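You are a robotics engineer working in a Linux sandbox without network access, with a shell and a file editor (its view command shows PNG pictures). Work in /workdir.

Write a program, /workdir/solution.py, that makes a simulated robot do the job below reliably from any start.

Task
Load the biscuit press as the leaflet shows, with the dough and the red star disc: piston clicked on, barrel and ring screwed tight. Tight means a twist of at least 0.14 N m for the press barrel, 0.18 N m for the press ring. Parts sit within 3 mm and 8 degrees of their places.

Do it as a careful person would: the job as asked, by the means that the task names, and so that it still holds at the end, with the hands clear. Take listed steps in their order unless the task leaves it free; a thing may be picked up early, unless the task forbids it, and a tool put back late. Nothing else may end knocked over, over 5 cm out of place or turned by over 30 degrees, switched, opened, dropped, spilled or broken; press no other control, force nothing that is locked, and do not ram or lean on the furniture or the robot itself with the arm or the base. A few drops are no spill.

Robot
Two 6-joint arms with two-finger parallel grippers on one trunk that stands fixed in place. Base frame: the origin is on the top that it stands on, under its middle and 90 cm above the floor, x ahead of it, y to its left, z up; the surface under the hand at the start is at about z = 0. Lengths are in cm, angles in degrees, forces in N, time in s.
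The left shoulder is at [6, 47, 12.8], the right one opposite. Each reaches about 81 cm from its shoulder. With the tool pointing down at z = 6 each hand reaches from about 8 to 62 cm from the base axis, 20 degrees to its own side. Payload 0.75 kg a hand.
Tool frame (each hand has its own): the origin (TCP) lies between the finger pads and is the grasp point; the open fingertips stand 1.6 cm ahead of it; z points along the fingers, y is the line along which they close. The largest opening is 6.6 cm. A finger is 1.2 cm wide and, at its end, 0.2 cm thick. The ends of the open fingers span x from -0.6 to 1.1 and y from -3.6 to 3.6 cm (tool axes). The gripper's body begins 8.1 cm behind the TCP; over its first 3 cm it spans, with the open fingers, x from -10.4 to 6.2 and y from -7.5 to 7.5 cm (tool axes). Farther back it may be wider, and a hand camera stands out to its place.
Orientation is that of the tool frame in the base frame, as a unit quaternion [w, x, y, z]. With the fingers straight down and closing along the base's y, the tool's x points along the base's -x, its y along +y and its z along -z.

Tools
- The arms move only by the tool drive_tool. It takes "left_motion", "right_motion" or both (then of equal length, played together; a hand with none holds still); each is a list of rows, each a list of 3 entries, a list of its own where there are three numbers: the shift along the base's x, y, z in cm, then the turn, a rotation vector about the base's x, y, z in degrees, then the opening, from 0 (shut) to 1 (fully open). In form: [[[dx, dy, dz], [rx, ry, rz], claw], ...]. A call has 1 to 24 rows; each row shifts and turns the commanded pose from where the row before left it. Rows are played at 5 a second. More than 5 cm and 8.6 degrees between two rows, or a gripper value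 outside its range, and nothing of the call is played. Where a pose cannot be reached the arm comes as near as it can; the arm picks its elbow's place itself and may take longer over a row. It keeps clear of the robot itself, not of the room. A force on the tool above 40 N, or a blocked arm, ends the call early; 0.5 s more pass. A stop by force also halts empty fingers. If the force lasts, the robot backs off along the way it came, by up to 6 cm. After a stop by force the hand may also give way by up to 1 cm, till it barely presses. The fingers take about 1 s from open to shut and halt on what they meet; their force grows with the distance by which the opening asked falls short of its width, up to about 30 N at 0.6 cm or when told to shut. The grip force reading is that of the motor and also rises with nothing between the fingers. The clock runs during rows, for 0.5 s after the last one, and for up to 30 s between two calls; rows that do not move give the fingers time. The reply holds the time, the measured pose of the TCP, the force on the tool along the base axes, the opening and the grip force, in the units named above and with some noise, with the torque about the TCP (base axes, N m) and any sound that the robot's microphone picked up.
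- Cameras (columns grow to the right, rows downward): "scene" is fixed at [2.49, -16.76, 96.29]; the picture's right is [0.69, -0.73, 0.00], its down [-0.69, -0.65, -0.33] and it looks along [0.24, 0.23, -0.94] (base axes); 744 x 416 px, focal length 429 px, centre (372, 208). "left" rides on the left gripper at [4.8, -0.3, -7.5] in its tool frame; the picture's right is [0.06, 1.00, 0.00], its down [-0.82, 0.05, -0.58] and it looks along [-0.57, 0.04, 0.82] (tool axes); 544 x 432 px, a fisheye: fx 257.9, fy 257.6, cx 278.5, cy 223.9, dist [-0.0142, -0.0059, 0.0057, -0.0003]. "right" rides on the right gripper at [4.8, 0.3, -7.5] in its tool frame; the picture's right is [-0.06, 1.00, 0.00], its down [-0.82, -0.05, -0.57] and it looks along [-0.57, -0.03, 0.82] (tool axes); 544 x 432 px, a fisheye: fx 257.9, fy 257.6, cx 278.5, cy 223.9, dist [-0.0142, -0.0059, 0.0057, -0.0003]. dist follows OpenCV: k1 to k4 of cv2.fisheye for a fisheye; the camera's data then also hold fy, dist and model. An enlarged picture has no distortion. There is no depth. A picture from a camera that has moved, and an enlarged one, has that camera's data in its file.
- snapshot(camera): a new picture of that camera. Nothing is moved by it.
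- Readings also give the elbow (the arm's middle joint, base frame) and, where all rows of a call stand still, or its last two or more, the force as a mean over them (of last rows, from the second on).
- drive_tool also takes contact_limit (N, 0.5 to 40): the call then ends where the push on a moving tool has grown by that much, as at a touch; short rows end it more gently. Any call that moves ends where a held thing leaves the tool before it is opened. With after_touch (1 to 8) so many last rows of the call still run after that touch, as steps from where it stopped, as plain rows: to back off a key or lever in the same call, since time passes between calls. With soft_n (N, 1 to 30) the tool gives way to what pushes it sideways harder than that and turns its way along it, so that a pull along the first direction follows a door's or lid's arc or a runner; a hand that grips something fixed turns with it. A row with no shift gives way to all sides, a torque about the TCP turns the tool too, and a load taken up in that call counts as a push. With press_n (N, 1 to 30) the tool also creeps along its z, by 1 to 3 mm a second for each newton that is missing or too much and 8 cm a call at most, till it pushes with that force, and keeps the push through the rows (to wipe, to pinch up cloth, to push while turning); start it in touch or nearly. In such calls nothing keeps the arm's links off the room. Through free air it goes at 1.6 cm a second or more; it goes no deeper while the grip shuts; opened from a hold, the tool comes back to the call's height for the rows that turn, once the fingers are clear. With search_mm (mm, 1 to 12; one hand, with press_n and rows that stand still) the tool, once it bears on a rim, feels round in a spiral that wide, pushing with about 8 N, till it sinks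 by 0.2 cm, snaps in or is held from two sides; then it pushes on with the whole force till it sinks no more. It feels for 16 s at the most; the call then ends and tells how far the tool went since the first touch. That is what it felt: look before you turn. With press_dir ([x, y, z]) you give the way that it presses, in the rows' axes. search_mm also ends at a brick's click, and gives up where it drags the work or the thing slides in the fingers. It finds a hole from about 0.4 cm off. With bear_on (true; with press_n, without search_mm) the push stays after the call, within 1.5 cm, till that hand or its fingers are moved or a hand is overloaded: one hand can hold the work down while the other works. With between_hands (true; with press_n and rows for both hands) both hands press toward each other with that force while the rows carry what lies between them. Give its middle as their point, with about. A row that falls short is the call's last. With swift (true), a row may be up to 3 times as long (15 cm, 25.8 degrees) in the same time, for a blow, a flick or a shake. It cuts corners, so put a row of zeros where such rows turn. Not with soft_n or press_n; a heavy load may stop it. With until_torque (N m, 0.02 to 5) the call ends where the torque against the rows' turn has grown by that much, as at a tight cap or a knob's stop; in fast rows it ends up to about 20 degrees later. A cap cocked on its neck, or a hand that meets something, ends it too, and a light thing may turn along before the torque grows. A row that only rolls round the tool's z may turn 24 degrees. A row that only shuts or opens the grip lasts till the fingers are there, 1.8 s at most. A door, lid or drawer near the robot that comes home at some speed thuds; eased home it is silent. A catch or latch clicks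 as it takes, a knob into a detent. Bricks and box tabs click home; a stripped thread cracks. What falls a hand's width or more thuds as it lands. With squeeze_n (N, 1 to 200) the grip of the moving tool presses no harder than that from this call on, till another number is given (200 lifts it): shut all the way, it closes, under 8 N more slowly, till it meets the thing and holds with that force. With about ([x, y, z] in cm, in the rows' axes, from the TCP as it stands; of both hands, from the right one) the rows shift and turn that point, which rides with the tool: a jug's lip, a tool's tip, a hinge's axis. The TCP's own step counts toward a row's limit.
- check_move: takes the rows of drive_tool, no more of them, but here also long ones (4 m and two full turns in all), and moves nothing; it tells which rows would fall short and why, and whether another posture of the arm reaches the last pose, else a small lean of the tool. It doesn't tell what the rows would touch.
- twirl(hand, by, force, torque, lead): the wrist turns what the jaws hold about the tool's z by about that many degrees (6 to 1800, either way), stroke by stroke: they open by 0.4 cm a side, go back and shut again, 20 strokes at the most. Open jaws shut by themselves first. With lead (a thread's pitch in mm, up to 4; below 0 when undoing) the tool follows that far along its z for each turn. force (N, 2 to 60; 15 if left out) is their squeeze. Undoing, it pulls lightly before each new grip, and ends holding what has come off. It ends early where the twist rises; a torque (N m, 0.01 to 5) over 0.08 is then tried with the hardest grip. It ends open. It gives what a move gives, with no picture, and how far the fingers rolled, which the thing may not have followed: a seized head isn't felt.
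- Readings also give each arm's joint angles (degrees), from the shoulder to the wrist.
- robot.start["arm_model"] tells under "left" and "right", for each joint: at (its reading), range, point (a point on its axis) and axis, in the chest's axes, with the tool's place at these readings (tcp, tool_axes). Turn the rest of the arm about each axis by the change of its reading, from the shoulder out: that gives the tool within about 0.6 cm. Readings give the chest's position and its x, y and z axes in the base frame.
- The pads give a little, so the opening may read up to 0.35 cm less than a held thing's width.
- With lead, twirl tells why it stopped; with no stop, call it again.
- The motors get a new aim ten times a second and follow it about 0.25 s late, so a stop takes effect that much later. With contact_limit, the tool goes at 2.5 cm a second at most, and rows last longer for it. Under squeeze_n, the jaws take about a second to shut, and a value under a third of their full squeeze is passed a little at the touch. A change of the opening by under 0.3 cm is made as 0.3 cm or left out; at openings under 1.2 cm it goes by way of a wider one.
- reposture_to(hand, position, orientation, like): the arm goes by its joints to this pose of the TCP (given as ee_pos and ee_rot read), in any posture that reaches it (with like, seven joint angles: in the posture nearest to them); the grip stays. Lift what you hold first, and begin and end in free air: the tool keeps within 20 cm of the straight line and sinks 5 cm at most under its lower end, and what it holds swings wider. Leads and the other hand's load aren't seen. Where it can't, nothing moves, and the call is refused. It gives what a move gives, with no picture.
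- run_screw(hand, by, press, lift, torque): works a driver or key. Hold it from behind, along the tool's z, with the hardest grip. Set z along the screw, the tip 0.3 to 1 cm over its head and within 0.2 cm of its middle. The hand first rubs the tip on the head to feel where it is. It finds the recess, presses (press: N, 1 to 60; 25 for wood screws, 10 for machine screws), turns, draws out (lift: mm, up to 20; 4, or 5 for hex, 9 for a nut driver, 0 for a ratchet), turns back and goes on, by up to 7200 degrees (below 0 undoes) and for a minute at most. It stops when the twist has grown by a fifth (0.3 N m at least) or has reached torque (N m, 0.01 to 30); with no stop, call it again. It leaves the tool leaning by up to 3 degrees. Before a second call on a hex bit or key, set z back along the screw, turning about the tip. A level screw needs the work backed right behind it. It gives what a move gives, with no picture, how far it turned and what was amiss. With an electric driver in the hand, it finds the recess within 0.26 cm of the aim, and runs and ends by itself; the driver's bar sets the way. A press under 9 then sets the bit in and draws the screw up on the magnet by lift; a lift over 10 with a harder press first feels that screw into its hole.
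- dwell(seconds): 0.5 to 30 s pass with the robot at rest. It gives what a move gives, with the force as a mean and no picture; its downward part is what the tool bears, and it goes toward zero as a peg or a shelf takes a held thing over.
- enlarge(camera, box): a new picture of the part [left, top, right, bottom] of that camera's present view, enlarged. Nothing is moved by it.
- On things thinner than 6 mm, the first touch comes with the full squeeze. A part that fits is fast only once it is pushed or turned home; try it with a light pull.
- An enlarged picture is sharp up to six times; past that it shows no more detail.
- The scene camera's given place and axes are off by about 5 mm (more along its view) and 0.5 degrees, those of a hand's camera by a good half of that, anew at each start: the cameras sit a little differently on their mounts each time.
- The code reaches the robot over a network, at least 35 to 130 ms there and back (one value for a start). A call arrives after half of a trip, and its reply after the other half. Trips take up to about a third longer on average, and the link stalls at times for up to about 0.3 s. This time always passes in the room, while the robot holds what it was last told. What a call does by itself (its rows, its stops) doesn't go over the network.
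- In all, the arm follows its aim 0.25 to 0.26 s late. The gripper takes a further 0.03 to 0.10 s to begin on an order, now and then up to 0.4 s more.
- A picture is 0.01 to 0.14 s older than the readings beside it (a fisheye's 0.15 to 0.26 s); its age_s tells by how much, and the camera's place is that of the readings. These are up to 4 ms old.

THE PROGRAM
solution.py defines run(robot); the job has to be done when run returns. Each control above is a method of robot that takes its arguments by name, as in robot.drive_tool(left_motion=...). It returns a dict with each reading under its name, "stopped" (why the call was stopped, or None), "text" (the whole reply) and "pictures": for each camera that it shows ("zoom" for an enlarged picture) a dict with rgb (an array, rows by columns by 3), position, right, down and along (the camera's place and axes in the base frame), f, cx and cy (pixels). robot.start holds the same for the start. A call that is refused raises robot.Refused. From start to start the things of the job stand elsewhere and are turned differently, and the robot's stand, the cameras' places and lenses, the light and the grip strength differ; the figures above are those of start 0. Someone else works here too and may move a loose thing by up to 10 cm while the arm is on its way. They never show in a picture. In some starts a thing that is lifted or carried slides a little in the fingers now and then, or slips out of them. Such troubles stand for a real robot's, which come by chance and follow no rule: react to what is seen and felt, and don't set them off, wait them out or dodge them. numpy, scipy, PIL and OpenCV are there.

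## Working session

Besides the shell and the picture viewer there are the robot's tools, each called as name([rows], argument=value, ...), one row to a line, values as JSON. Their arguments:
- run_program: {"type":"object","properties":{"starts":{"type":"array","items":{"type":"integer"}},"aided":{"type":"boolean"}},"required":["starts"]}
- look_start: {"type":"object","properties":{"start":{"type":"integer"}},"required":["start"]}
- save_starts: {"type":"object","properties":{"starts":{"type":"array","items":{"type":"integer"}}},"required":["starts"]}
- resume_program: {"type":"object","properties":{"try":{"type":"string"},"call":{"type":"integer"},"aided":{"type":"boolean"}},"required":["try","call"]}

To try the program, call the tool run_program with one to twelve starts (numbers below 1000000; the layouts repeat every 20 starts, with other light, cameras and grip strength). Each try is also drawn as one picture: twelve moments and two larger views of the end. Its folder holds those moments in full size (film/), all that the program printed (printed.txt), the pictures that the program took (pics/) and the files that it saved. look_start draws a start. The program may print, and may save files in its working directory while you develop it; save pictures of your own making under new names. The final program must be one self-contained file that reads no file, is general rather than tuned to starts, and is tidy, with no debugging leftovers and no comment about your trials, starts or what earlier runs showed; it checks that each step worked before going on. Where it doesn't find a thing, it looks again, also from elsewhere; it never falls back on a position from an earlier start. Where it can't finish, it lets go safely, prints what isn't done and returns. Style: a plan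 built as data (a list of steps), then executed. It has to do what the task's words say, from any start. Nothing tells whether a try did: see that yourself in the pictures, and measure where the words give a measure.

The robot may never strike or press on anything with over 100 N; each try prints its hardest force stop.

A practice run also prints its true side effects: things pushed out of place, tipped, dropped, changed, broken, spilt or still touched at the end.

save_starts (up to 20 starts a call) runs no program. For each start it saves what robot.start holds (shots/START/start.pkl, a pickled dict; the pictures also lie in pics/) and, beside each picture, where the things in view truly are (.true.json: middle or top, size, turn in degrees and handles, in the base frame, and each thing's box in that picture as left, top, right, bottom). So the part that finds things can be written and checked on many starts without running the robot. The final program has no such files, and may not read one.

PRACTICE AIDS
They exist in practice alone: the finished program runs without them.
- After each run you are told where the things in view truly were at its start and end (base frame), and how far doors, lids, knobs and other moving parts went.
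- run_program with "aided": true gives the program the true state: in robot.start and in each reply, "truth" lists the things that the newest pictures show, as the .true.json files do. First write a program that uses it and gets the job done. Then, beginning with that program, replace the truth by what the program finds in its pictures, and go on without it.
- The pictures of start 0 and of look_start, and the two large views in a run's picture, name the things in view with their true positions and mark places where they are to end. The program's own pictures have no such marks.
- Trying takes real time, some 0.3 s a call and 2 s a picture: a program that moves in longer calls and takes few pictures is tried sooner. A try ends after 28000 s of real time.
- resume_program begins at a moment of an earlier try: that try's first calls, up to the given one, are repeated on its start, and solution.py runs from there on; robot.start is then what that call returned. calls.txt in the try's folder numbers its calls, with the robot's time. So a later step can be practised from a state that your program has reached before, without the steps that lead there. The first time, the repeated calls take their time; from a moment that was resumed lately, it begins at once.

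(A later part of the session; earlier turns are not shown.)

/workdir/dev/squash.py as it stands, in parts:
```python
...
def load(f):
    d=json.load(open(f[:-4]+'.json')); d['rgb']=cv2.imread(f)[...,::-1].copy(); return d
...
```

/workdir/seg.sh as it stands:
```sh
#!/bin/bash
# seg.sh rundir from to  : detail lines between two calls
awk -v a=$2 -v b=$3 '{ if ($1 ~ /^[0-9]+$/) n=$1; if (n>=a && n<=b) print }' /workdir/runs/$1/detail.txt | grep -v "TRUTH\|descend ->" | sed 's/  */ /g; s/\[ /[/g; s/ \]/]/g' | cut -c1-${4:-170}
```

View /workdir/runs/023_start40/film.png

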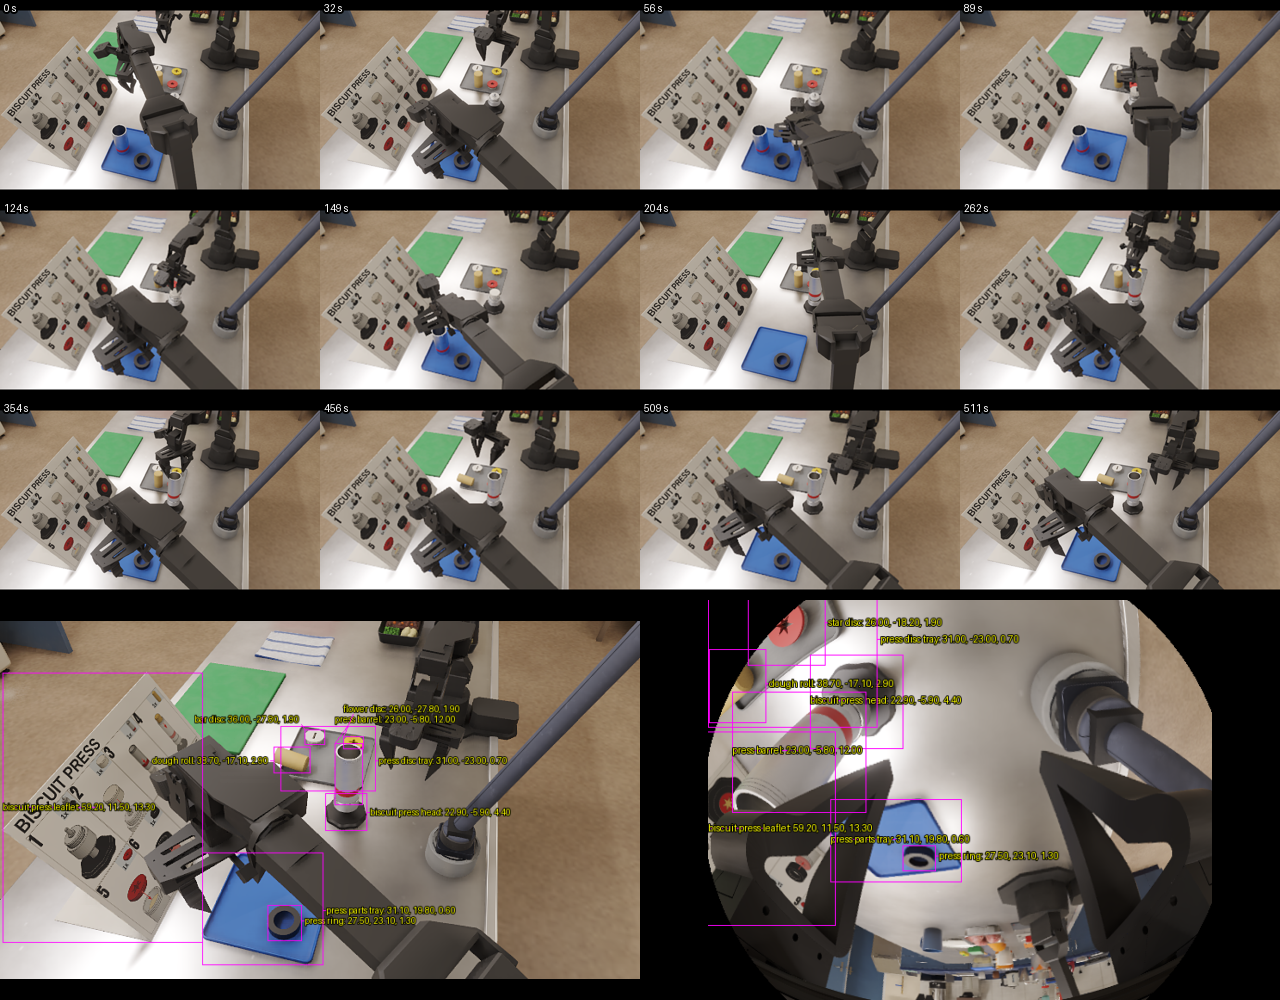

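```bash
cd /workdir && grep -h "left the tool" -B4 runs/01[78]_start*/detail.txt runs/02*_start*/detail.txt | cut -c1-190 | sed 's/  */ /g'; ls runs/023_start40/pics | tail -30 | tr '\n' ' '; sed -n 473,520p runs/023_start40/detail.txt | cut -c1-200
```

```text
 120 take.rise l n2 t122 [37.82 14.89 13.34] lean [-19.08 33.71] roll 49 N -7.3 T -0.10 w 4.90 g 28 foot [38.1 14.23 1.6 ]
 121 take.rise l n1 t123 [37.79 14.86 13.62] lean [-19.03 33.81] roll 49 N -8.2 T 0.06 w 4.90 g 28 foot [38.06 14.17 1.89]
 [15] check_grip mid [38.1 14.25 8.82] moved [0.02 0.07 0.05] tilt [-0.03 0.62] match 0.81 seen 1.00
 123 go.move l n14 t126 [34.33 3.83 21. ] lean [-19.34 34.98] roll 11 N 1.8 T -0.06 w 0.00 g 21 foot [35.09 2.93 9.35]
 TEXT 123 ['stopped in row 7 (left hand): the held thing left the tool; the commanded pose is now the measured one']
TROUBLE stopped in row 7 (left hand): the held thing left the tool; the commanded pose is now the measured one call 123
--
 125 take.rise l n2 t131 [30.79 24.37 13.66] lean [-12.57 11.61] roll -1 N -7.6 T 0.03 w 4.93 g 33 foot [30.92 24.1 1.86]
 126 take.rise l n1 t132 [30.84 24.36 13.72] lean [-12.79 11.68] roll -1 N -7.0 T 0.07 w 4.93 g 33 foot [31.01 24.08 1.92]
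 [15] check_grip mid [31.05 24.06 8.83] moved [ 0.03 -0.02 0.03] tilt [-0.02 0.84] match 0.89 seen 1.00
 128 go.move l n15 t134 [31.02 22.82 19.58] lean [-13.61 12.72] roll -2 N -0.1 T -0.02 w 0.00 g 23 foot [31.49 22.27 7.81]
 TEXT 128 ['stopped in row 4 (left hand): the held thing left the tool; the commanded pose is now the measured one']
TROUBLE stopped in row 4 (left hand): the held thing left the tool; the commanded pose is now the measured one call 128
--
 395 insert.descend r n2 t478 [29.63 2.18 23.4 ] lean [-13.7 -28.52] roll 0 N 2.9 T -0.03 w 3.52 g 4 foot [30.21 3.35 14.76]
 396 insert.descend r n1 t479 [29.56 2.1 22.84] lean [-13.65 -28.39] roll 0 N 1.4 T -0.03 w 3.50 g 2 foot [30.14 3.24 14.2 ]
 397 insert.descend r n1 t480 [29.48 2.15 22.43] lean [-13.71 -28.37] roll 1 N 1.6 T -0.07 w 3.50 g 3 foot [30.06 3.3 13.79]
 398 insert.descend r n1 t481 [29.36 2.06 21.72] lean [-13.34 -28.16] roll 1 N 1.3 T 0.00 w 2.90 g 0 foot [29.87 3.17 13.07]
 TEXT 398 ['stopped in row 1 (right hand): the held thing left the tool; the commanded pose is now the measured one']
TROUBLE put_on dough stopped in row 1 (right hand): the held thing left the tool; the commanded pose is now the call 398
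--
 369 take.rise r n2 t428 [ 32.4 -17.37 9.41] lean [-11.48 -13.44] roll 4 N -8.3 T 0.10 w 3.43 g 4 foot [ 32.46 -17.19 1.23]
 370 take.rise r n2 t430 [ 32.31 -17.39 10.02] lean [-11.68 -13.85] roll 4 N -8.2 T 0.05 w 3.43 g 5 foot [ 32.39 -17.14 1.85]
 [49] check_grip mid [ 32.53 -17.17 6.91] moved [ 0.16 0.04 -0.09] tilt [-0.58 -1.1 ] match 0.86 seen 0.98
 372 go.move r n15 t432 [ 32.58 -16.74 22.55] lean [-11.79 -14.13] roll 4 N 0.9 T -0.03 w 1.17 g 0 foot [ 32.89 -16.35 14.29]
 TEXT 372 ['stopped in row 6 (right hand): the held thing left the tool; the commanded pose is now the measured one']
TROUBLE put_on dough stopped in row 6 (right hand): the held thing left the tool; the commanded pose is now the call 372
436_zoom.json 436_zoom.png 438_right.json 438_right.png 440_right.json 440_right.png 442_right.json 442_right.png 446_left.json 446_left.png 451_left.json 451_left.png 455_left.json 455_left.png 459_left.json 459_left.png 464_left.json 464_left.png 465_scene.json 465_scene.png 466_left.json 466_left.png 467_right.json 467_right.png 468_scene.json 468_scene.png 469_left.json 469_left.png 470_right.json 470_right.png STEP 6_1 put_on dough call 382 t 442.0
      383 go.move r n7 t444 [ 31.49 -13.95  27.69] lean [-0.61 -0.96] roll 9 N 2.6 T 0.00 w 6.55 g 0
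   candidates ('tan', 1.0, 7.8) [(0.38, [38.9, -16.9, 0.3]), (0.37, [39.1, -16.9, 0.2]), (0.33, [35.7, -16.8, 0.3])]
      385 go.move r n4 t446 [ 32.83 -12.49  26.76] lean [ 0.06 -0.18] roll 8 N 3.1 T 0.00 w 6.55 g 0
   candidates ('tan', 1.0, 7.8) [(0.37, [39.2, -16.9, 0.3]), (0.36, [39.3, -16.9, 0.2]), (0.3, [35.8, -16.8, 0.3])]
      387 go.move r n8 t449 [ 22.78 -15.68  26.97] lean [0.16 0.67] roll 9 N -4.9 T 0.03 w 6.55 g 0
   candidates ('tan', 1.0, 7.8) [(0.37, [35.1, -17.2, 0.4]), (0.31, [34.6, -17.1, 0.3]), (0.3, [36.2, -17.4, 0.3])]
      389 go.move r n11 t452 [ 38.87 -24.68  27.35] lean [-0.78 -0.14] roll 8 N 2.8 T -0.04 w 6.55 g 0
   candidates ('tan', 1.0, 7.8) [(0.37, [36.7, -18.0, 0.3]), (0.36, [36.7, -18.0, 0.3]), (0.34, [36.7, -18.0, 0.3])]
      391 go.move r n13 t456 [26.91 -5.39 26.04] lean [ -8.15 -15.02] roll 9 N 3.7 T -0.03 w 6.55 g 0
   candidates ('tan', 1.0, 7.8) [(0.38, [38.4, -16.3, 0.3]), (0.2, [39.4, -17.0, 0.2]), (0.12, [35.4, -15.3, 0.3])]
      393 go.move r n13 t460 [ 26.03 -28.08  27.11] lean [-0.69 -0.13] roll 11 N -8.0 T 0.01 w 6.55 g 0
   candidates ('tan', 1.0, 7.8) [(0.5, [25.6, -28.0, 0.5]), (0.31, [34.6, -18.4, 0.2]), (0.29, [34.6, -18.6, 0.3])]
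      395 survey.move r n4 t462 [ 29.33 -33.66  27.12] lean [-0.26  0.19] roll -2 N -3.8 T -0.03 w 6.55 g 0
   [50] confirm mid [ 25.77 -29.     6.15] moved [ 0.39 -0.84  0.49] tilt [ -0.91 -10.01] match 0.45 seen 1.00
      397 go.move r n13 t465 [ 12.34 -17.43  26.98] lean [ 0.15 -0.23] roll 11 N 4.1 T -0.02 w 6.55 g 0
   candidates ('tan', 1.0, 7.8) [(0.24, [33.2, -17.6, 0.3]), (0.22, [33.6, -17.2, 0.3]), (0.16, [23.2, -26.9, 0.5])]
      399 go.move r n10 t468 [17.8  -1.74 26.69] lean [-2.85 -9.31] roll 9 N 2.6 T -0.04 w 6.55 g 0
   candidates ('tan', 1.0, 7.8) [(0.29, [37.7, -15.8, 0.4]), (0.17, [34.0, -15.2, 0.3]), (0.15, [39.4, -16.7, 0.2])]
      401 go.move r n6 t471 [10.9  -2.86 26.28] lean [-1.46 -8.9 ] roll 8 N -5.8 T 0.00 w 6.55 g 0
   candidates ('tan', 1.0, 7.8) [(0.3, [35.8, -15.0, 0.3]), (0.05, [4.2, 24.1, 0.3]), (0.03, [33.4, -14.6, 0.2])]
      403 go.move r n24 t473 [10.93 -2.97 38.1 ] lean [ -1.54 -10.18] roll 8 N 3.3 T 0.06 w 6.55 g 0
      404 go.move r n10 t476 [10.88 -3.52 15.52] lean [-1.63 -9.93] roll 8 N -0.9 T -0.05 w 6.55 g 0
      405 go.move l n13 t479 [37.38 16.91 26.88] lean [0.72 0.24] roll 5 N 3.2 T 0.06 w 6.60 g 0
   candidates ('tan', 1.0, 7.8) [(0.01, [47.9, 25.8, 0.3]), (0.01, [47.9, 25.8, 0.3]), (0.01, [24.0, -5.7, 0.3])]
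      407 go.move r n24 t482 [10.94 -2.97 38.18] lean [ -1.47 -10.26] roll 8 N 2.9 T 0.09 w 6.55 g 0
      408 go.move r n8 t484 [10.98 -3.61 24.29] lean [-1.76 -9.1 ] roll 9 N -6.7 T -0.02 w 6.55 g 0
      409 go.move l n8 t486 [27.56 18.63 26.69] lean [ 0.68 -0.32] roll 6 N -6.6 T -0.05 w 6.60 g 0
   candidates ('tan', 1.0, 7.8) [(0.24, [39.1, -11.9, 0.3]), (0.23, [39.3, -12.0, 0.2]), (0.08, [35.4, -11.1, 0.2])]
      411 go.move r n24 t489 [10.95 -3.46 38.61] lean [ -1.77 -10.31] roll 9 N 2.4 T 0.05 w 6.55 g 0
      412 go.move r n10 t492 [10.95 -3.85 17.39] lean [-1.85 -9.34] roll 9 N -4.0 T -0.01 w 6.55 g 0
      413 go.move l n7 t494 [18.25 19.27 27.34] lean [0.25 0.4 ] roll 7 N -6.4 T -0.02 w 6.60 g 0
   candidates ('tan', 1.0, 7.8) [(0.29, [38.1, -11.7, 0.2]), (0.28, [34.3, -10.8, 0.2]), (0.16, [34.0, -10.3, 0.4])]
      415 go.move r n24 t497 [10.98 -3.57 38.71] lean [ -1.82 -10.62] roll 8 N 1.4 T 0.04 w 6.55 g 0
      416 go.move r n7 t499 [11.09 -3.66 24.04] lean [-1.9  -9.49] roll 9 N -6.0 T -0.00 w 6.55 g 0
      417 go.move l n14 t502 [42.09 29.75 26.98] lean [-1.24 -0.48] roll 6 N 3.7 T -0.02 w 6.60 g 0
   candidates ('tan', 1.0, 7.8) [(0.12, [36.2, -10.2, 0.2]), (0.12, [37.8, -5.9, 0.3]), (0.12, [36.2, -9.9, 0.3])]
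      419 go.move r n24 t504 [11.01 -3.7  38.85] lean [ -1.83 -10.61] roll 9 N 2.8 T 0.05 w 6.55 g 0
      420 go.move r n11 t507 [11.11 -4.42 17.95] lean [ -1.94 -10.04] roll 10 N -0.6 T -0.06 w 6.55 g 0
      421 go.move l n9 t510 [29.81 33.3  27.04] lean [-0.44 -0.17] roll 8 N -6.4 T -0.01 w 6.60 g 0
   candidates ('tan', 1.0, 7.8) [(0.01, [47.7, 27.6, 0.2]), (0.01, [48.0, 19.0, 0.4]), (0.0, [27.1, 25.2, 0.3])]
   find dough: NOT FOUND at [38.7, -17.1, 2.9] tilt 81
TROUBLE put_on dough the dough is not to be seen call 425
   TRUTH  ring [27.5, 23.1, 1.3] yaw -107.0 tilt 0 [0.4, 2.2]
   TRUTH  barrel [23.0, -5.8, 12.0] yaw 44.0 tilt 0 [6.0, 18.0]
   TRUTH  head [22.9, -5.9, 4.4] yaw -113.0 tilt 0 [0.0, 8.7]
   TRUTH  disc [26.0, -18.2, 1.9] yaw -90.0 tilt 0 [1.4, 2.4]
   TRUTH  dough [38.7, -17.1, 2.9] yaw -82.0 tilt 81 [-0.5, 6.2]
```

```bash
cd /workdir && sed -n 400,406p runs/023_start40/calls.txt; cat runs/023_start41/printed.txt | cut -c1-200; grep -n "TROUBLE" -B9 runs/023_start41/detail.txt | grep -v "TRUTH\|descend ->" | sed 's/  */ /g' | cut -c1-170
```

```text
400 468.6 s snapshot
401 471.0 s drive_tool
402 471.0 s snapshot
403 473.2 s drive_tool
404 475.8 s drive_tool
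405 479.0 s drive_tool
406 479.1 s snapshot
   find head: err 0.8 barrel: err 0.4 dough: err 0.4 disc: err 0.5 ring: err 0.2 piston: err 0.3
   TEXT 87 ['heard: snap']
TROUBLE screw barrel the head is not where it was call 285
   find head: err 0.4 at [13.9, -2.8, 4.4] tilt 0
TROUBLE screw barrel the head is not where it was call 376
   find head: err 0.3 at [13.6, -3.0, 4.4] tilt 0
   tighten barrel free 0.03 n 7 N 16.0 T -0.03 0.00 0.23 0.33 0.34
TROUBLE screw ring the ring is not held as it should be call 672
TROUBLE screw ring the head is not where it was call 732
   find head: err 0.4 at [13.1, -3.1, 4.4] tilt 0
   tighten ring free 0.05 n 5 N 5.9 T 0.02 -0.05 0.29 0.46 0.54
DONE 1058.1 825
338- 279 come_over.descend r n5 t353 [14.74 -2.76 18.26] lean [2.14 1.8 ] roll 175 N -4.4 T 0.01 w 6.59 g 1
339- 280 come_over.descend r n13 t356 [15.93 -2.96 18.49] lean [3.54 0.99] roll 175 N -6.6 T -0.01 w 6.59 g 0
340- 281 come_over.descend r n12 t359 [17.11 -3.22 18.94] lean [ 4.16 -0.19] roll 175 N -7.8 T -0.02 w 6.59 g 1
341- 282 come_over.descend r n12 t360 [17.11 -3.22 18.97] lean [ 4.14 -0.35] roll 175 N -7.4 T -0.04 w 6.59 g 0
342- 283 come_over.descend r n12 t360 [17.23 -3.25 19.07] lean [ 4.28 -0.54] roll 175 N -6.2 T -0.03 w 6.59 g 0
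344- [36] sight_on_press mid [14.14 -2.25 18.28] moved [ 0.1 0.08 -0.08] tilt [-0.31 -2.3 ] match 0.09 seen 0.81
345- sight_on_press barrel -> 6.33 match 0.09 tilt 2.3
346- [37] sight_top mid [14.15 -2.3 18.38] moved [0.11 0.03 0.02] tilt [ 0.08 -0.08] match 0.09 seen 0.81
347:TROUBLE screw barrel the head is not where it was call 285
--
446- 370 come_over.descend r n12 t495 [14.64 -2.66 18.13] lean [2.13 0.48] roll 175 N -0.5 T -0.01 w 6.59 g 1
447- 371 come_over.descend r n13 t498 [15.84 -2.89 18.27] lean [3.46 0.09] roll 175 N -1.9 T 0.00 w 6.59 g 0
448- 372 come_over.descend r n13 t501 [16.77 -3.06 18.42] lean [ 4.03 -0.68] roll 175 N -7.3 T -0.01 w 6.59 g 1
449- 373 come_over.descend r n12 t502 [16.94 -3.13 18.45] lean [ 4.17 -0.87] roll 175 N -5.4 T -0.00 w 6.59 g 0
450- 374 come_over.descend r n12 t503 [16.96 -3.18 18.46] lean [ 4.26 -0.8 ] roll 175 N -5.8 T 0.04 w 6.59 g 1
452- [47] sight_on_press mid [14.68 -2.67 18.31] moved [ 0.87 -0.23 0.22] tilt [-6.62 -5.13] match 0.09 seen 0.82
453- sight_on_press barrel -> 6.32 match 0.09 tilt 8.4
454- [48] sight_top mid [13.93 -2.32 18.06] moved [ 0.12 0.12 -0.04] tilt [ 0.07 -0.04] match 0.10 seen 0.80
455:TROUBLE screw barrel the head is not where it was call 376
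--
816- 667 go.move r n24 t825 [13.79 -2.49 30.82] lean [0.77 2.96] roll -19 N -5.5 T -0.09 w 6.59 g 0
817- 668 go.move r n9 t828 [13.64 -3.04 11.99] lean [0.33 0.7 ] roll -19 N 11.3 T -0.01 w 6.59 g 0
818- [82] sight mid [13.5 -2.68 12.06] moved [-0.07 0.1 0.05] tilt [0.31 0.4 ] match 0.78 seen 0.86
820- [83] sight_on_press mid [13.55 -2.62 18.68] moved [0.03 0.03 0.01] tilt [-0.17 0.58] match 0.78 seen 0.48
821- sight_on_press ring -> 17.42 match 0.78 tilt 0.6
822- [84] sight_top mid [13.55 -2.62 18.11] moved [0.03 0.02 0.01] tilt [0.22 0.26] match 0.75 seen 0.50
824- 672 grip_to_turn.set_opening r n3 t830 [13.56 -3.02 11.97] lean [0.43 0.57] roll -19 N 10.3 T -0.03 w 4.86 g 33
825:TROUBLE screw ring the ring is not held as it should be call 672
--
888- 726 come_over.descend r n20 t912 [14.3 -2.97 18.32] lean [1.94 1.52] roll 175 N -4.3 T 0.00 w 6.59 g 0
889- 727 come_over.descend r n14 t916 [15.48 -3.18 18.64] lean [3.35 0.88] roll 175 N -5.6 T 0.03 w 6.59 g 0
890- 728 come_over.descend r n13 t919 [16.79 -3.5 19.09] lean [3.84 0.03] roll 175 N -7.6 T 0.01 w 6.59 g 0
891- 729 come_over.descend r n12 t919 [16.92 -3.55 19.17] lean [ 3.99 -0.16] roll 175 N -7.6 T 0.02 w 6.59 g 0
892- 730 come_over.descend r n12 t920 [16.92 -3.55 19.18] lean [ 4.06 -0.24] roll 175 N -7.4 T -0.02 w 6.59 g 0
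894- [89] sight_on_press mid [13.93 -3.52 17.69] moved [ 0.29 -0.75 -0.65] tilt [ 6.92 -1.4 ] match 0.16 seen 0.77
895- sight_on_press ring -> 16.42 match 0.16 tilt 7.1
896- [90] sight_top mid [13.81 -3.6 17.84] moved [ 0.18 -0.82 -0.13] tilt [0.09 0.02] match 0.13 seen 0.74
897:TROUBLE screw ring the head is not where it was call 732
```

```bash
cd /workdir && ./seg.sh 023_start41 268 284 170; echo; ./seg.sh 023_start41 655 676 170; python3 - <<'E'
import pickle
s=pickle.load(open('runs/023_start41/ck_0_0.pkl','rb'))[2]
print(s['text']); print(s.keys()); print(s['arm_model']['right'])
E
```

```text
 268 let_go.rise r n2 t324 [14.14 -2.29 19.6] lean [-0.22 0.63] roll 163 N 0.8 T -0.00 w 6.56 g 0
 269 let_go.rise r n2 t325 [14.11 -2.36 20.03] lean [-0.16 0.88] roll 163 N -0.1 T 0.02 w 6.56 g 0
 270 let_go.rise r n2 t326 [14.04 -2.32 20.58] lean [0. 0.73] roll 163 N 0.8 T -0.02 w 6.56 g 0
 271 go.move r n24 t328 [14.13 -2. 32.28] lean [-0.09 0.1] roll 162 N 3.2 T 0.03 w 6.56 g 0
 272 go.move r n24 t330 [13.89 -2.05 32.05] lean [1.35 0.59] roll 96 N -1.9 T -0.06 w 6.56 g 0
 273 go.move r n24 t333 [13.9 -2.05 31.2] lean [1.78 1.98] roll 49 N -7.5 T 0.06 w 6.56 g 0
 274 go.move r n9 t335 [13.74 -2.64 12.07] lean [1.58 0.45] roll 48 N 5.5 T -0.03 w 6.56 g 0
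 [35] sight mid [14.04 -2.37 9.32] moved [0.01 -0.06 -0.1] tilt [0.09 -0.03] match 0.68 seen 1.00
 276 come_over.descend r n24 t341 [13.88 -2.77 13.28] lean [1.31 1.8] roll 96 N -6.3 T 0.04 w 6.56 g 0
 277 come_over.descend r n24 t346 [13.85 -2.7 15.87] lean [0.93 2.09] roll 145 N -7.0 T 0.04 w 6.56 g 0
 278 come_over.descend r n24 t351 [14.74 -2.72 18.14] lean [1.64 1.68] roll 175 N -5.0 T 0.05 w 6.56 g 0
 279 come_over.descend r n5 t353 [14.74 -2.76 18.26] lean [2.14 1.8] roll 175 N -4.4 T 0.01 w 6.59 g 1
 280 come_over.descend r n13 t356 [15.93 -2.96 18.49] lean [3.54 0.99] roll 175 N -6.6 T -0.01 w 6.59 g 0
 281 come_over.descend r n12 t359 [17.11 -3.22 18.94] lean [4.16 -0.19] roll 175 N -7.8 T -0.02 w 6.59 g 1
 282 come_over.descend r n12 t360 [17.11 -3.22 18.97] lean [4.14 -0.35] roll 175 N -7.4 T -0.04 w 6.59 g 0
 283 come_over.descend r n12 t360 [17.23 -3.25 19.07] lean [4.28 -0.54] roll 175 N -6.2 T -0.03 w 6.59 g 0
 [36] sight_on_press mid [14.14 -2.25 18.28] moved [0.1 0.08 -0.08] tilt [-0.31 -2.3] match 0.09 seen 0.81
 sight_on_press barrel -> 6.33 match 0.09 tilt 2.3
 [37] sight_top mid [14.15 -2.3 18.38] moved [0.11 0.03 0.02] tilt [0.08 -0.08] match 0.09 seen 0.81
TROUBLE screw barrel the head is not where it was call 285
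STEP 4_1 screw barrel call 286 t 360.5

 655 screw.bear r n5 t805 [13.33 -2.61 19.91] lean [0.01 0.05] roll 84 N 5.2 T 0.08 w 5.63 g 33
 656 screw.bear r n5 t806 [13.34 -2.61 19.88] lean [-0.28 0.13] roll 124 N 7.0 T 0.04 w 5.63 g 32
 657 screw.bear r n5 t808 [13.34 -2.62 19.89] lean [-0.22 0.02] roll 163 N 7.2 T 0.03 w 5.63 g 33
 658 leave_press.ease_off r n1 t809 [13.34 -2.62 19.89] lean [-0.15 0.27] roll 163 N 7.5 T 0.05 w 5.63 g 32
 659 leave_press.ease_off r n2 t810 [13.49 -2.71 19.92] lean [-0.02 0.6] roll 163 N 4.8 T 0.04 w 5.63 g 32
 660 leave_press.ease_off r n1 t810 [13.56 -2.76 19.88] lean [-0.12 1.] roll 164 N 0.7 T 0.03 w 5.63 g 32
 661 let_go.set_opening r n3 t812 [13.54 -2.75 19.88] lean [-0.12 1.] roll 164 N 0.7 T 0.01 w 6.59 g 0
 662 let_go.rise r n2 t814 [13.61 -2.62 20.6] lean [-0.18 0.59] roll 164 N -1.5 T 0.01 w 6.59 g 0
 663 let_go.rise r n2 t814 [13.57 -2.75 21.11] lean [-0.11 0.84] roll 164 N -1.0 T -0.01 w 6.59 g 0
 664 let_go.rise r n1 t815 [13.55 -2.77 21.47] lean [-0.11 0.84] roll 164 N -1.1 T -0.02 w 6.59 g 0
 665 go.move r n24 t817 [13.71 -2.45 32.67] lean [-0.33 0.45] roll 163 N 2.7 T 0.04 w 6.59 g 0
 666 go.move r n24 t820 [13.58 -2.46 32.14] lean [1.27 1.11] roll 78 N -3.4 T 0.01 w 6.59 g 0
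 667 go.move r n24 t825 [13.79 -2.49 30.82] lean [0.77 2.96] roll -19 N -5.5 T -0.09 w 6.59 g 0
 668 go.move r n9 t828 [13.64 -3.04 11.99] lean [0.33 0.7] roll -19 N 11.3 T -0.01 w 6.59 g 0
 [82] sight mid [13.5 -2.68 12.06] moved [-0.07 0.1 0.05] tilt [0.31 0.4] match 0.78 seen 0.86
 [83] sight_on_press mid [13.55 -2.62 18.68] moved [0.03 0.03 0.01] tilt [-0.17 0.58] match 0.78 seen 0.48
 sight_on_press ring -> 17.42 match 0.78 tilt 0.6
 [84] sight_top mid [13.55 -2.62 18.11] moved [0.03 0.02 0.01] tilt [0.22 0.26] match 0.75 seen 0.50
 672 grip_to_turn.set_opening r n3 t830 [13.56 -3.02 11.97] lean [0.43 0.57] roll -19 N 10.3 T -0.03 w 4.86 g 33
TROUBLE screw ring the ring is not held as it should be call 672
 674 let_go.ease_off r n2 t831 [13.56 -3.02 11.97] lean [0.45 0.41] roll -19 N 4.2 T -0.00 w 4.86 g 33
 675 let_go.ease_off r n1 t832 [13.65 -3.24 11.99] lean [0.28 1.45] roll -19 N 2.6 T -0.01 w 4.86 g 32
 676 let_go.ease_off r n1 t832 [13.64 -3.24 11.99] lean [0.2 1.52] roll -19 N 3.8 T 0.01 w 4.83 g 32
time: 0.0
left_ee_pos: [27.56, 8.49, 27.64]
left_ee_rot: [-0.004, 0.003, 1.0, 0.008]
left_ft_force: [-0.5, -1.0, 0.1]
left_torque: [0.03, -0.01, 0.02]
left_grip_width: 6.59
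left_grip_force: 0.1
left_joint angles: [60.7, 19.7, 0.0, 53.7, 0.0, 107.6, 60.4]
left_elbow: [13.7, 33.3, 39.0]
right_ee_pos: [32.77, -13.04, 23.3]
right_ee_rot: [-0.005, -0.002, 1.0, -0.006]
right_ft_force: [0.3, -0.7, 0.2]
right_torque: [-0.01, 0.0, 0.0]
right_grip_width: 6.59
right_grip_force: 0.0
right_joint angles: [51.8, 15.5, 0.0, 68.5, 0.1, 97.0, 51.5]
right_elbow: [14.51, -36.2, 40.09]
chest position: [-0.02, -0.0, 12.79]
chest axes: [[1.0, 0.0, 0.0], [0.0, 1.0, 0.0], [0.0, 0.0, 1.0]]
dict_keys(['stopped', 'text', 'time', 'left_ee_pos', 'left_ee_rot', 'left_ft_force', 'left_torque', 'left_grip_width', 'left_grip_force', 'left_joint angles', 'left_elbow', 'right_ee_pos', 'right_ee_rot', 'right_ft_force', 'right_torque', 'right_grip_width', 'right_grip_force', 'right_joint angles', 'right_elbow', 'chest position', 'chest axes', 'truth', 'pictures', 'arm_model'])
{'at': [51.76, 15.49, 0.0, 68.48, 0.07, 96.97, 51.49], 'range': [[-175.0, 175.0], [-104.0, 70.0], [0.0, 0.0], [2.0, 178.0], [-175.0, 175.0], [-105.0, 126.0], [-175.0, 175.0]], 'point': [[6.0, -47.0, -4.8], [6.0, -47.0, 0.0], [6.0, -47.0, 0.0], [14.51, -36.2, 27.32], [26.82, -20.58, 29.42], [32.98, -12.76, 30.48], [32.86, -12.89, 20.0]], 'axis': [[0.0, 0.0, 1.0], [-0.7855, 0.6189, 0.0], [0.0, 0.0, 0.0], [-0.7855, 0.6189, 0.0], [0.6155, 0.7811, 0.1051], [-0.7856, 0.6188, 0.0013], [-0.0111, -0.0121, -0.9999]], 'slides': [False, False, False, False, False, False, False], 'tcp': [32.76, -13.01, 10.5], 'tool_axes': [[-0.9999, -0.0042, 0.0104], [-0.0043, 0.9999, -0.012], [-0.0103, -0.0121, -0.9999]]}
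```

```bash
cd /workdir && cat runs/023_start44/printed.txt | cut -c1-200; grep -n "reposture\|TROUBLE" -B3 -A3 runs/023_start44/detail.txt | grep -v "TRUTH\|descend ->" | sed 's/  */ /g' | cut -c1-170; grep -h reposture runs/023_start4[12567]/detail.txt | cut -c1-150
```

```text
   find head: err 0.5 barrel: err 1.5 dough: err 0.6 disc: err 0.6 ring: err 1.3 piston: err 1.6
   TEXT 94 ['heard: snap']
   tighten barrel free 0.06 n 11 N 20.4 T 0.13 0.30 0.30 0.30 0.35
   tighten ring free 0.05 n 3 N 7.0 T 0.36 0.48 0.65
TROUBLE hold_and_tighten ring it found no way there; nothing moved call 624
   tighten ring free 0.05 n 3 N 7.3 T 0.25 0.61 0.66
DONE 801.8 681
720-STEP 10_0 hold_and_tighten ring call 581 t 660.6
721- 582 go.move r n24 t666 [ 24. -36.2 26.63] lean [1.93 1.18] roll 6 N -7.9 T 0.02 w 6.59 g 0
722- 583 go.move r n4 t668 [ 23.95 -36.91 26.62] lean [2.08 1.29] roll 2 N -7.7 T 0.02 w 6.59 g 0
723: reposture 584 [70.9, -16.6, 0.0, 138.5, -0.4, -27.0, 0.2] [19.89, 6.81, 25.75] None
724- 585 steady.move l n7 t673 [19.61 6.69 12.35] lean [-18.01 54.26] roll -1 N 3.1 T -0.04 w 6.59 g 0
725- [79] sight mid [23.07 -2.36 11.95] moved [0.03 0.18 0.02] tilt [ 0.37 -0.42] match 0.79 seen 1.00
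726- 587 hold_and_tighten.steady l n5 t674 [20.25 5.41 11.47] lean [-18.79 53.96] roll -1 N 2.0 T -0.00 w 6.59 g 0
--
764- tighten ring free 0.05 n 3 N 7.0 T 0.36 0.48 0.65
765- 622 hold_and_tighten.set_opening l n3 t714 [22.93 -1.73 11.29] lean [-18.62 54.06] roll -1 N 1.3 T -0.04 w 6.59 g 0
766- 623 park.move l n16 t717 [20.97 4.74 24.88] lean [-19.18 53.78] roll -0 N -5.1 T -0.03 w 6.59 g 0
767:TROUBLE hold_and_tighten ring it found no way there; nothing moved call 624
--
774- 626 recover.set_opening l n3 t719 [20.96 4.74 24.93] lean [-19.28 53.75] roll -0 N -4.9 T -0.06 w 6.59 g 0
775- 627 park.move l n16 t722 [19.12 11.09 39.39] lean [-19.95 53.52] roll -1 N -3.7 T 0.06 w 6.59 g 0
776: reposture 628 [29.3, -28.6, 0.0, 111.9, -0.1, 97.3, 0.1] [23.87, 37.05, 25.52] None
777-STEP 10_1 hold_and_tighten ring call 628 t 724.9
778- 629 go.move r n24 t730 [ 23.76 -25.09 25.36] lean [-0.04 2.21] roll -43 N -7.6 T -0.00 w 6.59 g 0
779- 630 go.move r n17 t734 [ 24.03 -36.99 26.75] lean [1.51 2.12] roll 2 N -8.6 T -0.02 w 6.59 g 0
780: reposture 631 [70.9, -16.3, 0.0, 138.3, -0.8, -27.4, 0.6] [19.83, 6.66, 25.75] None
781- 632 steady.move l n7 t739 [19.54 6.45 12.13] lean [-18.01 54.26] roll -1 N 3.5 T 0.02 w 6.59 g 0
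782- [84] sight mid [23.04 -2.52 11.79] moved [ 0.05 0.2 -0.15] tilt [ 0.27 -0.6 ] match 0.78 seen 1.00
783- 634 hold_and_tighten.steady l n5 t741 [20.47 5.32 11.68] lean [-19.2 53.81] roll -0 N 2.4 T -0.04 w 6.59 g 0
--
827- tighten ring free 0.05 n 3 N 7.3 T 0.25 0.61 0.66
828- 675 hold_and_tighten.set_opening l n3 t786 [22.92 -2. 11.27] lean [-18.86 53.95] roll -0 N -0.0 T -0.01 w 6.59 g 0
829- 676 park.move l n16 t789 [21.02 4.37 24.96] lean [-19.24 53.76] roll -0 N -5.2 T -0.05 w 6.59 g 0
830: reposture 677 [29.2, -28.0, 0.0, 111.8, 0.1, 97.4, -0.5] [23.97, 36.95, 25.32] None
      reposture 780 [81.7, -21.2, 0.0, 142.2, 0.2, -26.2, -0.2] [11.86, 7.12, 25.78] None
      reposture 821 [28.9, -28.1, 0.0, 112.0, 0.1, 97.3, -0.1] [23.97, 37.01, 25.3] None
      reposture 614 [76.8, -14.1, 0.0, 136.5, -0.3, -27.8, -0.1] [15.97, 4.42, 25.71] None
      reposture 658 [29.4, -28.0, 0.0, 112.0, -0.2, 97.5, 0.1] [23.89, 37.01, 25.26] None
      reposture 682 [75.5, -22.0, 0.0, 143.1, 0.0, -26.3, -0.1] [15.99, -8.39, 25.68] None
      reposture 725 [29.2, -28.0, 0.0, 111.9, 0.1, 97.4, -0.2] [23.92, -36.94, 25.3] None
      reposture 624 [76.7, -15.3, 0.0, 137.4, 1.4, -27.5, -1.2] [16.13, 5.05, 25.76] None
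      reposture 667 [29.2, -28.0, 0.0, 111.9, -0.2, 97.3, 0.0] [24.0, 37.0, 25.29] None
      reposture 616 [70.2, -15.7, 0.0, 137.6, 0.6, -27.1, -0.5] [20.66, -6.6, 25.79] None
      reposture 658 [29.1, -27.9, 0.0, 112.0, 0.2, 97.4, -0.2] [23.96, -36.95, 25.25] None
```

```bash
cd /workdir && cat runs/023_start45/printed.txt | cut -c1-200; grep -n "TROUBLE" -B32 -A8 runs/023_start45/detail.txt | grep -v "descend ->" | sed 's/  */ /g' | cut -c1-170
```

```text
   find head: err 0.8 barrel: err 1.3 dough: err 0.5 disc: err 0.5 ring: err 1.2 piston: err 0.5
   TEXT 107 ['heard: snap']
   tighten barrel free 0.03 n 6 N 16.7 T 0.04 0.01 0.26 0.30 0.31
TROUBLE put_on disc the disc does not sit right call 446
   tighten ring free 0.04 n 4 N 7.6 T 0.24 0.35 0.39 0.53
DONE 799.1 729
519- [58] sight mid [17.83 0.91 10.06] moved [-0.02 0.01 -0.01] tilt [-0.04 0.01] match 0.67 seen 1.00
520- 420 insert.descend r n4 t460 [18.13 2.15 24.06] lean [ -3.71 -16.35] roll -2 N -2.1 T 0.00 w 4.81 g 32 foot [18.2 2.42 21.99]
521- 421 insert.descend r n2 t461 [18.08 2.05 22.97] lean [ -3.65 -16.2 ] roll -3 N -5.9 T 0.03 w 4.81 g 32 foot [18.15 2.32 20.89]
523- [59] check_grip mid [18.12 2.42 21.65] moved [0. 0. 0.] tilt [0.08 0.48] match 0.88 seen 0.91
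524- [60] sight_top mid [17.83 0.91 17.54] moved [ 0. 0. -0.02] tilt [-0.05 0.08] match 0.55 seen 0.81
525- 424 lower.descend r n5 t463 [17.71 0.62 21.79] lean [ -3.7 -16.67] roll -3 N -6.3 T -0.01 w 4.81 g 32 foot [17.78 0.91 19.71]
526- 425 lower.descend r n2 t464 [17.69 0.54 21.22] lean [ -3.69 -16.67] roll -3 N -6.1 T -0.00 w 4.81 g 32 foot [17.76 0.83 19.14]
527- 426 lower.descend r n2 t465 [17.71 0.63 20.93] lean [ -3.7 -16.98] roll -3 N -3.9 T -0.03 w 4.81 g 32 foot [17.78 0.93 18.86]
528- 427 lower.descend r n1 t466 [17.84 0.59 20.87] lean [ -3.91 -16.96] roll -3 N -2.8 T 0.06 w 4.81 g 32 foot [17.91 0.89 18.8 ]
529- 428 lower.descend r n1 t467 [17.88 0.51 20.82] lean [ -3.89 -16.8 ] roll -3 N -1.4 T -0.00 w 4.81 g 32 foot [17.95 0.8 18.74]
530- 429 lower.descend r n1 t467 [17.79 0.54 20.69] lean [ -3.8 -16.73] roll -3 N 0.2 T 0.07 w 4.81 g 32 foot [17.86 0.83 18.61]
531- 430 lower.descend r n1 t468 [17.8 0.59 20.61] lean [ -3.9 -16.95] roll -3 N 2.3 T 0.03 w 4.81 g 32 foot [17.87 0.89 18.54]
532- 431 lower.descend r n1 t469 [17.73 0.64 20.44] lean [ -3.79 -16.75] roll -2 N 3.2 T -0.03 w 4.81 g 32 foot [17.8 0.93 18.36]
534- 432 lower.descend r n1 t470 [17.74 0.68 20.17] lean [ -3.8 -16.73] roll -2 N 3.9 T -0.01 w 4.81 g 32 foot [17.81 0.97 18.1 ]
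535- 433 lower.descend r n1 t470 [17.76 0.69 19.93] lean [ -3.79 -16.73] roll -2 N 5.4 T 0.00 w 4.81 g 32 foot [17.83 0.98 17.85]
536- 434 lower.descend r n1 t471 [17.76 0.65 19.85] lean [ -3.88 -16.8 ] roll -2 N 6.1 T -0.01 w 4.81 g 32 foot [17.84 0.94 17.77]
537- 435 lower.descend r n1 t472 [17.79 0.67 19.82] lean [ -3.98 -16.87] roll -2 N 9.1 T -0.01 w 4.81 g 32 foot [17.87 0.97 17.74]
539- 436 let_go.ease_off r n1 t473 [17.77 0.6 19.81] lean [ -3.87 -16.82] roll -3 N 5.5 T 0.02 w 4.81 g 32 foot [17.85 0.89 17.73]
540- 437 let_go.ease_off r n1 t474 [17.83 0.51 19.76] lean [ -3.69 -16.18] roll -2 N 3.4 T 0.05 w 4.81 g 32 foot [17.89 0.78 17.68]
541- 438 let_go.ease_off r n1 t474 [17.83 0.56 19.78] lean [ -3.73 -16.34] roll -2 N 3.4 T 0.04 w 4.81 g 32 foot [17.9 0.83 17.7 ]
542- 439 let_go.ease_off r n1 t475 [17.83 0.7 19.82] lean [ -4.14 -16.55] roll -2 N 2.1 T 0.02 w 4.81 g 32 foot [17.91 0.98 17.75]
543- 440 let_go.ease_off r n1 t476 [17.79 0.78 19.97] lean [ -4.07 -16.78] roll -2 N 0.1 T 0.02 w 4.81 g 31 foot [17.87 1.07 17.9 ]
544- 441 let_go.set_opening r n3 t478 [17.72 0.92 20.03] lean [ -4.05 -17.12] roll -2 N -1.4 T 0.01 w 6.61 g 0 foot [17.8 1.22 17.96]
545- 442 let_go.rise r n2 t478 [17.68 0.81 20.19] lean [ -3.84 -16.82] roll -2 N -0.8 T 0.06 w 6.61 g 0
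546- 443 let_go.rise r n2 t479 [17.69 0.89 20.7 ] lean [ -3.87 -16.98] roll -2 N -0.9 T 0.01 w 6.61 g 0
547- 444 let_go.rise r n2 t480 [17.72 1. 21.16] lean [ -3.94 -17.28] roll -2 N -3.0 T -0.03 w 6.61 g 0
548- 445 let_go.rise r n1 t481 [17.77 0.91 21.64] lean [ -4.26 -17.07] roll -2 N -0.2 T -0.02 w 6.61 g 0
549- [61] sight_on_press mid [17.85 1.19 18.63] moved [0.02 0.28 0.43] tilt [ 0.66 -11.96] match 0.93 seen 0.99
550- sight_on_press disc -> 17.83 match 0.93 tilt 12.1
551:TROUBLE put_on disc the disc does not sit right call 446
552- TRUTH piston [18.5, 0.6, 8.4] yaw -111.0 tilt 0 [7.5, 9.3]
553- TRUTH ring [21.8, 30.2, 1.3] yaw -86.0 tilt 0 [0.4, 2.2]
554- TRUTH barrel [18.5, 0.6, 12.0] yaw -4.0 tilt 0 [6.0, 18.0]
555- TRUTH head [18.6, 0.7, 4.4] yaw 46.0 tilt 0 [0.0, 8.7]
556- TRUTH disc [18.5, 1.0, 18.3] yaw -80.0 tilt 12 [17.2, 19.3]
557- TRUTH dough [18.3, 0.6, 13.2] yaw -90.0 tilt 0 [9.3, 17.1]
558-STEP 7_1 put_on disc call 447 t 481.1
559- plan_transfer disc -> right yaw 76 lean 18 cost 13.4
```

```bash
cd /workdir && cat exp/t3.py | head -40; cut -c1-150 runs/021_start3/printed.txt | head -90
```

```text
RESUME=('/workdir/runs/018_start3/ck_6_0.pkl',6)
def yaws(c,tag):
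    T=truths(c); h,b,r=(T[n]['yaw'] for n in('head','barrel','ring')); note(tag,'head',h,T['head']['centre'][:2],'b-h',(b-h)%360,'r-b',(r-b)%360,T['ring']['foot_top_z'])
def grab(c,name,N):
    arm,yaw,press=c.come_over(name,40)
    arm.descend(gripping(press,c.fitted[name]+{'ring':1.3,'barrel':10.8}[name],yaw),within=0.08,stride=0.4); arm.set_opening(0); c.estimates.loosen('head',[.5,.5,0])
    for k in range(12):
        if arm.bearing()>N-2: break
        arm.bear(press.p,N)
    return arm,press.p
def ramp(c,name,step,n,N=20):
    arm,spot=grab(c,name,N); r0=arm.roll(); z0=arm.pose().p[2]; out=[]
    for k in range(n):
        arm.bear(spot,N,step); out.append('%.0f:%.0f'%(arm.roll()-r0,100*arm.twist()))
    note(name,' '.join(out),'N %.0f dz %.2f'%(arm.bearing(),arm.pose().p[2]-z0)); c.leave_press(arm); yaws(c,'  ramp')
def run(robot):
    D.log=open('detail.txt','w',buffering=1)
    c=restore(robot,RESUME[0]); D.cell=c
    for a in c.arms: a.sag=np.zeros(2)
    yaws(c,'start')
    ramp(c,'barrel',-3,22)
    ramp(c,'barrel',3,24,N=0)
    ramp(c,'barrel',3,14)
    ramp(c,'barrel',-3,8,N=0)
    ramp(c,'barrel',3,14)
    c.put_on('ring'); yaws(c,'ring on')
    c.screw('ring'); yaws(c,'screwed')
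    ramp(c,'ring',2,18)
    ramp(c,'ring',-2,22)
start head 62.0 [19.5, 1.0] b-h 47.0 r-b 186.0 [0.4, 2.2]
barrel -2:-27 -5:-25 -8:-34 -10:-29 -13:-26 -17:-23 -20:-20 -23:-20 -26:-18 -30:-12 -33:-8 -35:-7 -38:-9 -41:-8 -44:-9 -48:-11 -50:-9 -53:-10 -56:-6 -
  ramp head 68.0 [19.6, 0.7] b-h 110.0 r-b 117.0 [0.4, 2.2]
barrel 3:3 6:2 9:2 12:0 15:3 18:0 21:0 24:4 27:5 30:6 33:4 36:8 39:4 42:6 45:4 48:4 51:4 54:8 57:3 60:3 62:3 66:7 69:5 72:3 N -0 dz -0.05
  ramp head 35.0 [19.7, 0.8] b-h 72.0 r-b 188.0 [0.4, 2.2]
barrel 2:2 5:10 8:8 10:14 13:16 16:19 19:21 21:27 24:29 27:30 30:33 33:32 36:35 39:33 N 18 dz -0.49
  ramp head 27.0 [19.7, 0.7] b-h 47.0 r-b 221.0 [0.4, 2.2]
barrel -2:-17 -5:-11 -9:-5 -12:-4 -15:0 -18:4 -21:-3 -24:-4 N -3 dz 0.02
  ramp head 51.0 [19.6, 0.6] b-h 46.0 r-b 198.0 [0.4, 2.2]
barrel 2:34 5:23 8:22 11:25 15:-8 17:11 19:34 22:40 24:39 28:34 31:31 34:24 37:26 40:29 N 13 dz -3.21
  ramp head 28.0 [19.4, 0.6] b-h 46.0 r-b 221.0 [0.4, 2.2]
ring on head 28.0 [19.3, 0.6] b-h 46.0 r-b 201.0 [17.7, 19.5]
screwed head -22.0 [20.1, 0.7] b-h 46.0 r-b 30.0 [16.9, 18.7]
ring 0:24 2:28 4:29 6:28 8:28 10:28 12:34 13:38 15:36 17:39 20:36 22:34 24:21 27:13 29:15 30:33 31:38 33:34 N 19 dz -1.17
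  ramp head -34.0 [20.0, 0.5] b-h 47.0 r-b 21.0 [16.9, 18.7]
ring -0:-31 -3:-25 -4:-31 -7:-15 -9:-22 -10:-31 -12:-38 -14:-36 -16:-33 -18:-22 -20:-30 -23:-27 -25:-22 -27:-21 -29:-17 -31:-20 -34:-16 -36:-5 -38:-4 
  ramp head -33.0 [20.0, 0.4] b-h 47.0 r-b 55.0 [17.0, 18.8]
```

```bash
cd /workdir && cat exp/t4.py; cut -c1-150 runs/022_start3/printed.txt | head -90
```

```text
RESUME=('/workdir/runs/018_start3/ck_10_0.pkl',10)
def yaws(c,tag):
    T=truths(c); h,b,r,d=(T[n]['yaw'] for n in('head','barrel','ring','disc')); note(tag,'head',h,T['head']['centre'][:2],'b',b,'b-h',(b-h)%360,'r-b',(r-b)%360,'d-b',(d-b)%360,T['ring']['foot_top_z'])
def ramp(c,arm,spot,step,n,N=None,lim=0.6):
    r0=arm.roll(); z0=arm.pose().p[2]; out=[]
    for k in range(n):
        if N is None: arm.play([np.r_[0,0,0,step*unit(np.r_[arm.sag,-1])]])
        else: arm.bear(spot,N,step)
        out.append('%.0f:%.0f'%(arm.roll()-r0,100*arm.twist()))
        if k%4==3: T=truths(c); out.append('[%d]'%((T['ring']['yaw']-T['barrel']['yaw'])%360))
        if abs(arm.twist())>lim: break
    note(' '.join(out),'N %.0f dz %.2f w %.2f'%(arm.bearing(),arm.pose().p[2]-z0,arm.opening())); yaws(c,'  ramp')
def run(robot):
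    D.log=open('detail.txt','w',buffering=1)
    c=restore(robot,RESUME[0]); D.cell=c
    for a in c.arms: a.sag=np.zeros(2)
    yaws(c,'start')
    holder=c.arms[1]
    c.steady(holder); yaws(c,'held')
    arm,yaw,press=c.come_over('ring',60)
    arm.descend(gripping(press,c.fitted['ring']+0.7,yaw),within=0.08,stride=0.4); arm.set_opening(0)
    checkpoint(c,'held'); note('call',D.calls)
    ramp(c,arm,press.p,-2,16)
    ramp(c,arm,press.p,2,40)
    ramp(c,arm,press.p,-2,28)
    c.leave_press(arm); holder.set_opening(6.6); c.park(holder); yaws(c,'end')
start head 6.0 [19.7, 1.7] b 52.0 b-h 46.0 r-b 191.0 d-b 176.0 [16.9, 18.7]
held head 6.0 [19.7, 1.7] b 52.0 b-h 46.0 r-b 191.0 d-b 176.0 [16.9, 18.7]
call 714
-0:-30 -3:-21 -6:-9 -8:-8 [199] -10:-5 -12:-7 -14:-8 -16:-6 [207] -18:-3 -20:-6 -22:-7 -24:-4 [214] -26:-10 -28:-2 -30:-8 -32:-8 [222] N -2 dz 0.07 w 
  ramp head 6.0 [19.5, 1.9] b 53.0 b-h 47.0 r-b 222.0 d-b 175.0 [17.0, 18.8]
1:9 3:7 5:6 7:6 [214] 9:8 11:6 13:10 15:9 [208] 17:6 19:9 21:7 24:9 [199] 25:12 27:11 29:22 30:29 [193] 32:36 33:44 35:40 37:45 [190] 40:38 42:28 44:3
  ramp head -6.0 [20.1, 2.0] b 40.0 b-h 46.0 r-b 190.0 d-b 175.0 [16.9, 18.8]
0:35 0:0 -0:-35 -2:-40 [191] -5:-20 -8:-4 -10:-8 -12:-7 [200] -14:-2 -16:-7 -18:-5 -20:-2 [208] -22:-1 -24:-7 -26:-6 -28:-2 [216] -30:-5 -32:-10 -34:-
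  ramp head -6.0 [19.7, 2.3] b 41.0 b-h 47.0 r-b 240.0 d-b 175.0 [17.0, 19.0]
end head -5.0 [19.3, 2.2] b 41.0 b-h 46.0 r-b 238.0 d-b 175.0 [17.0, 18.8]
```

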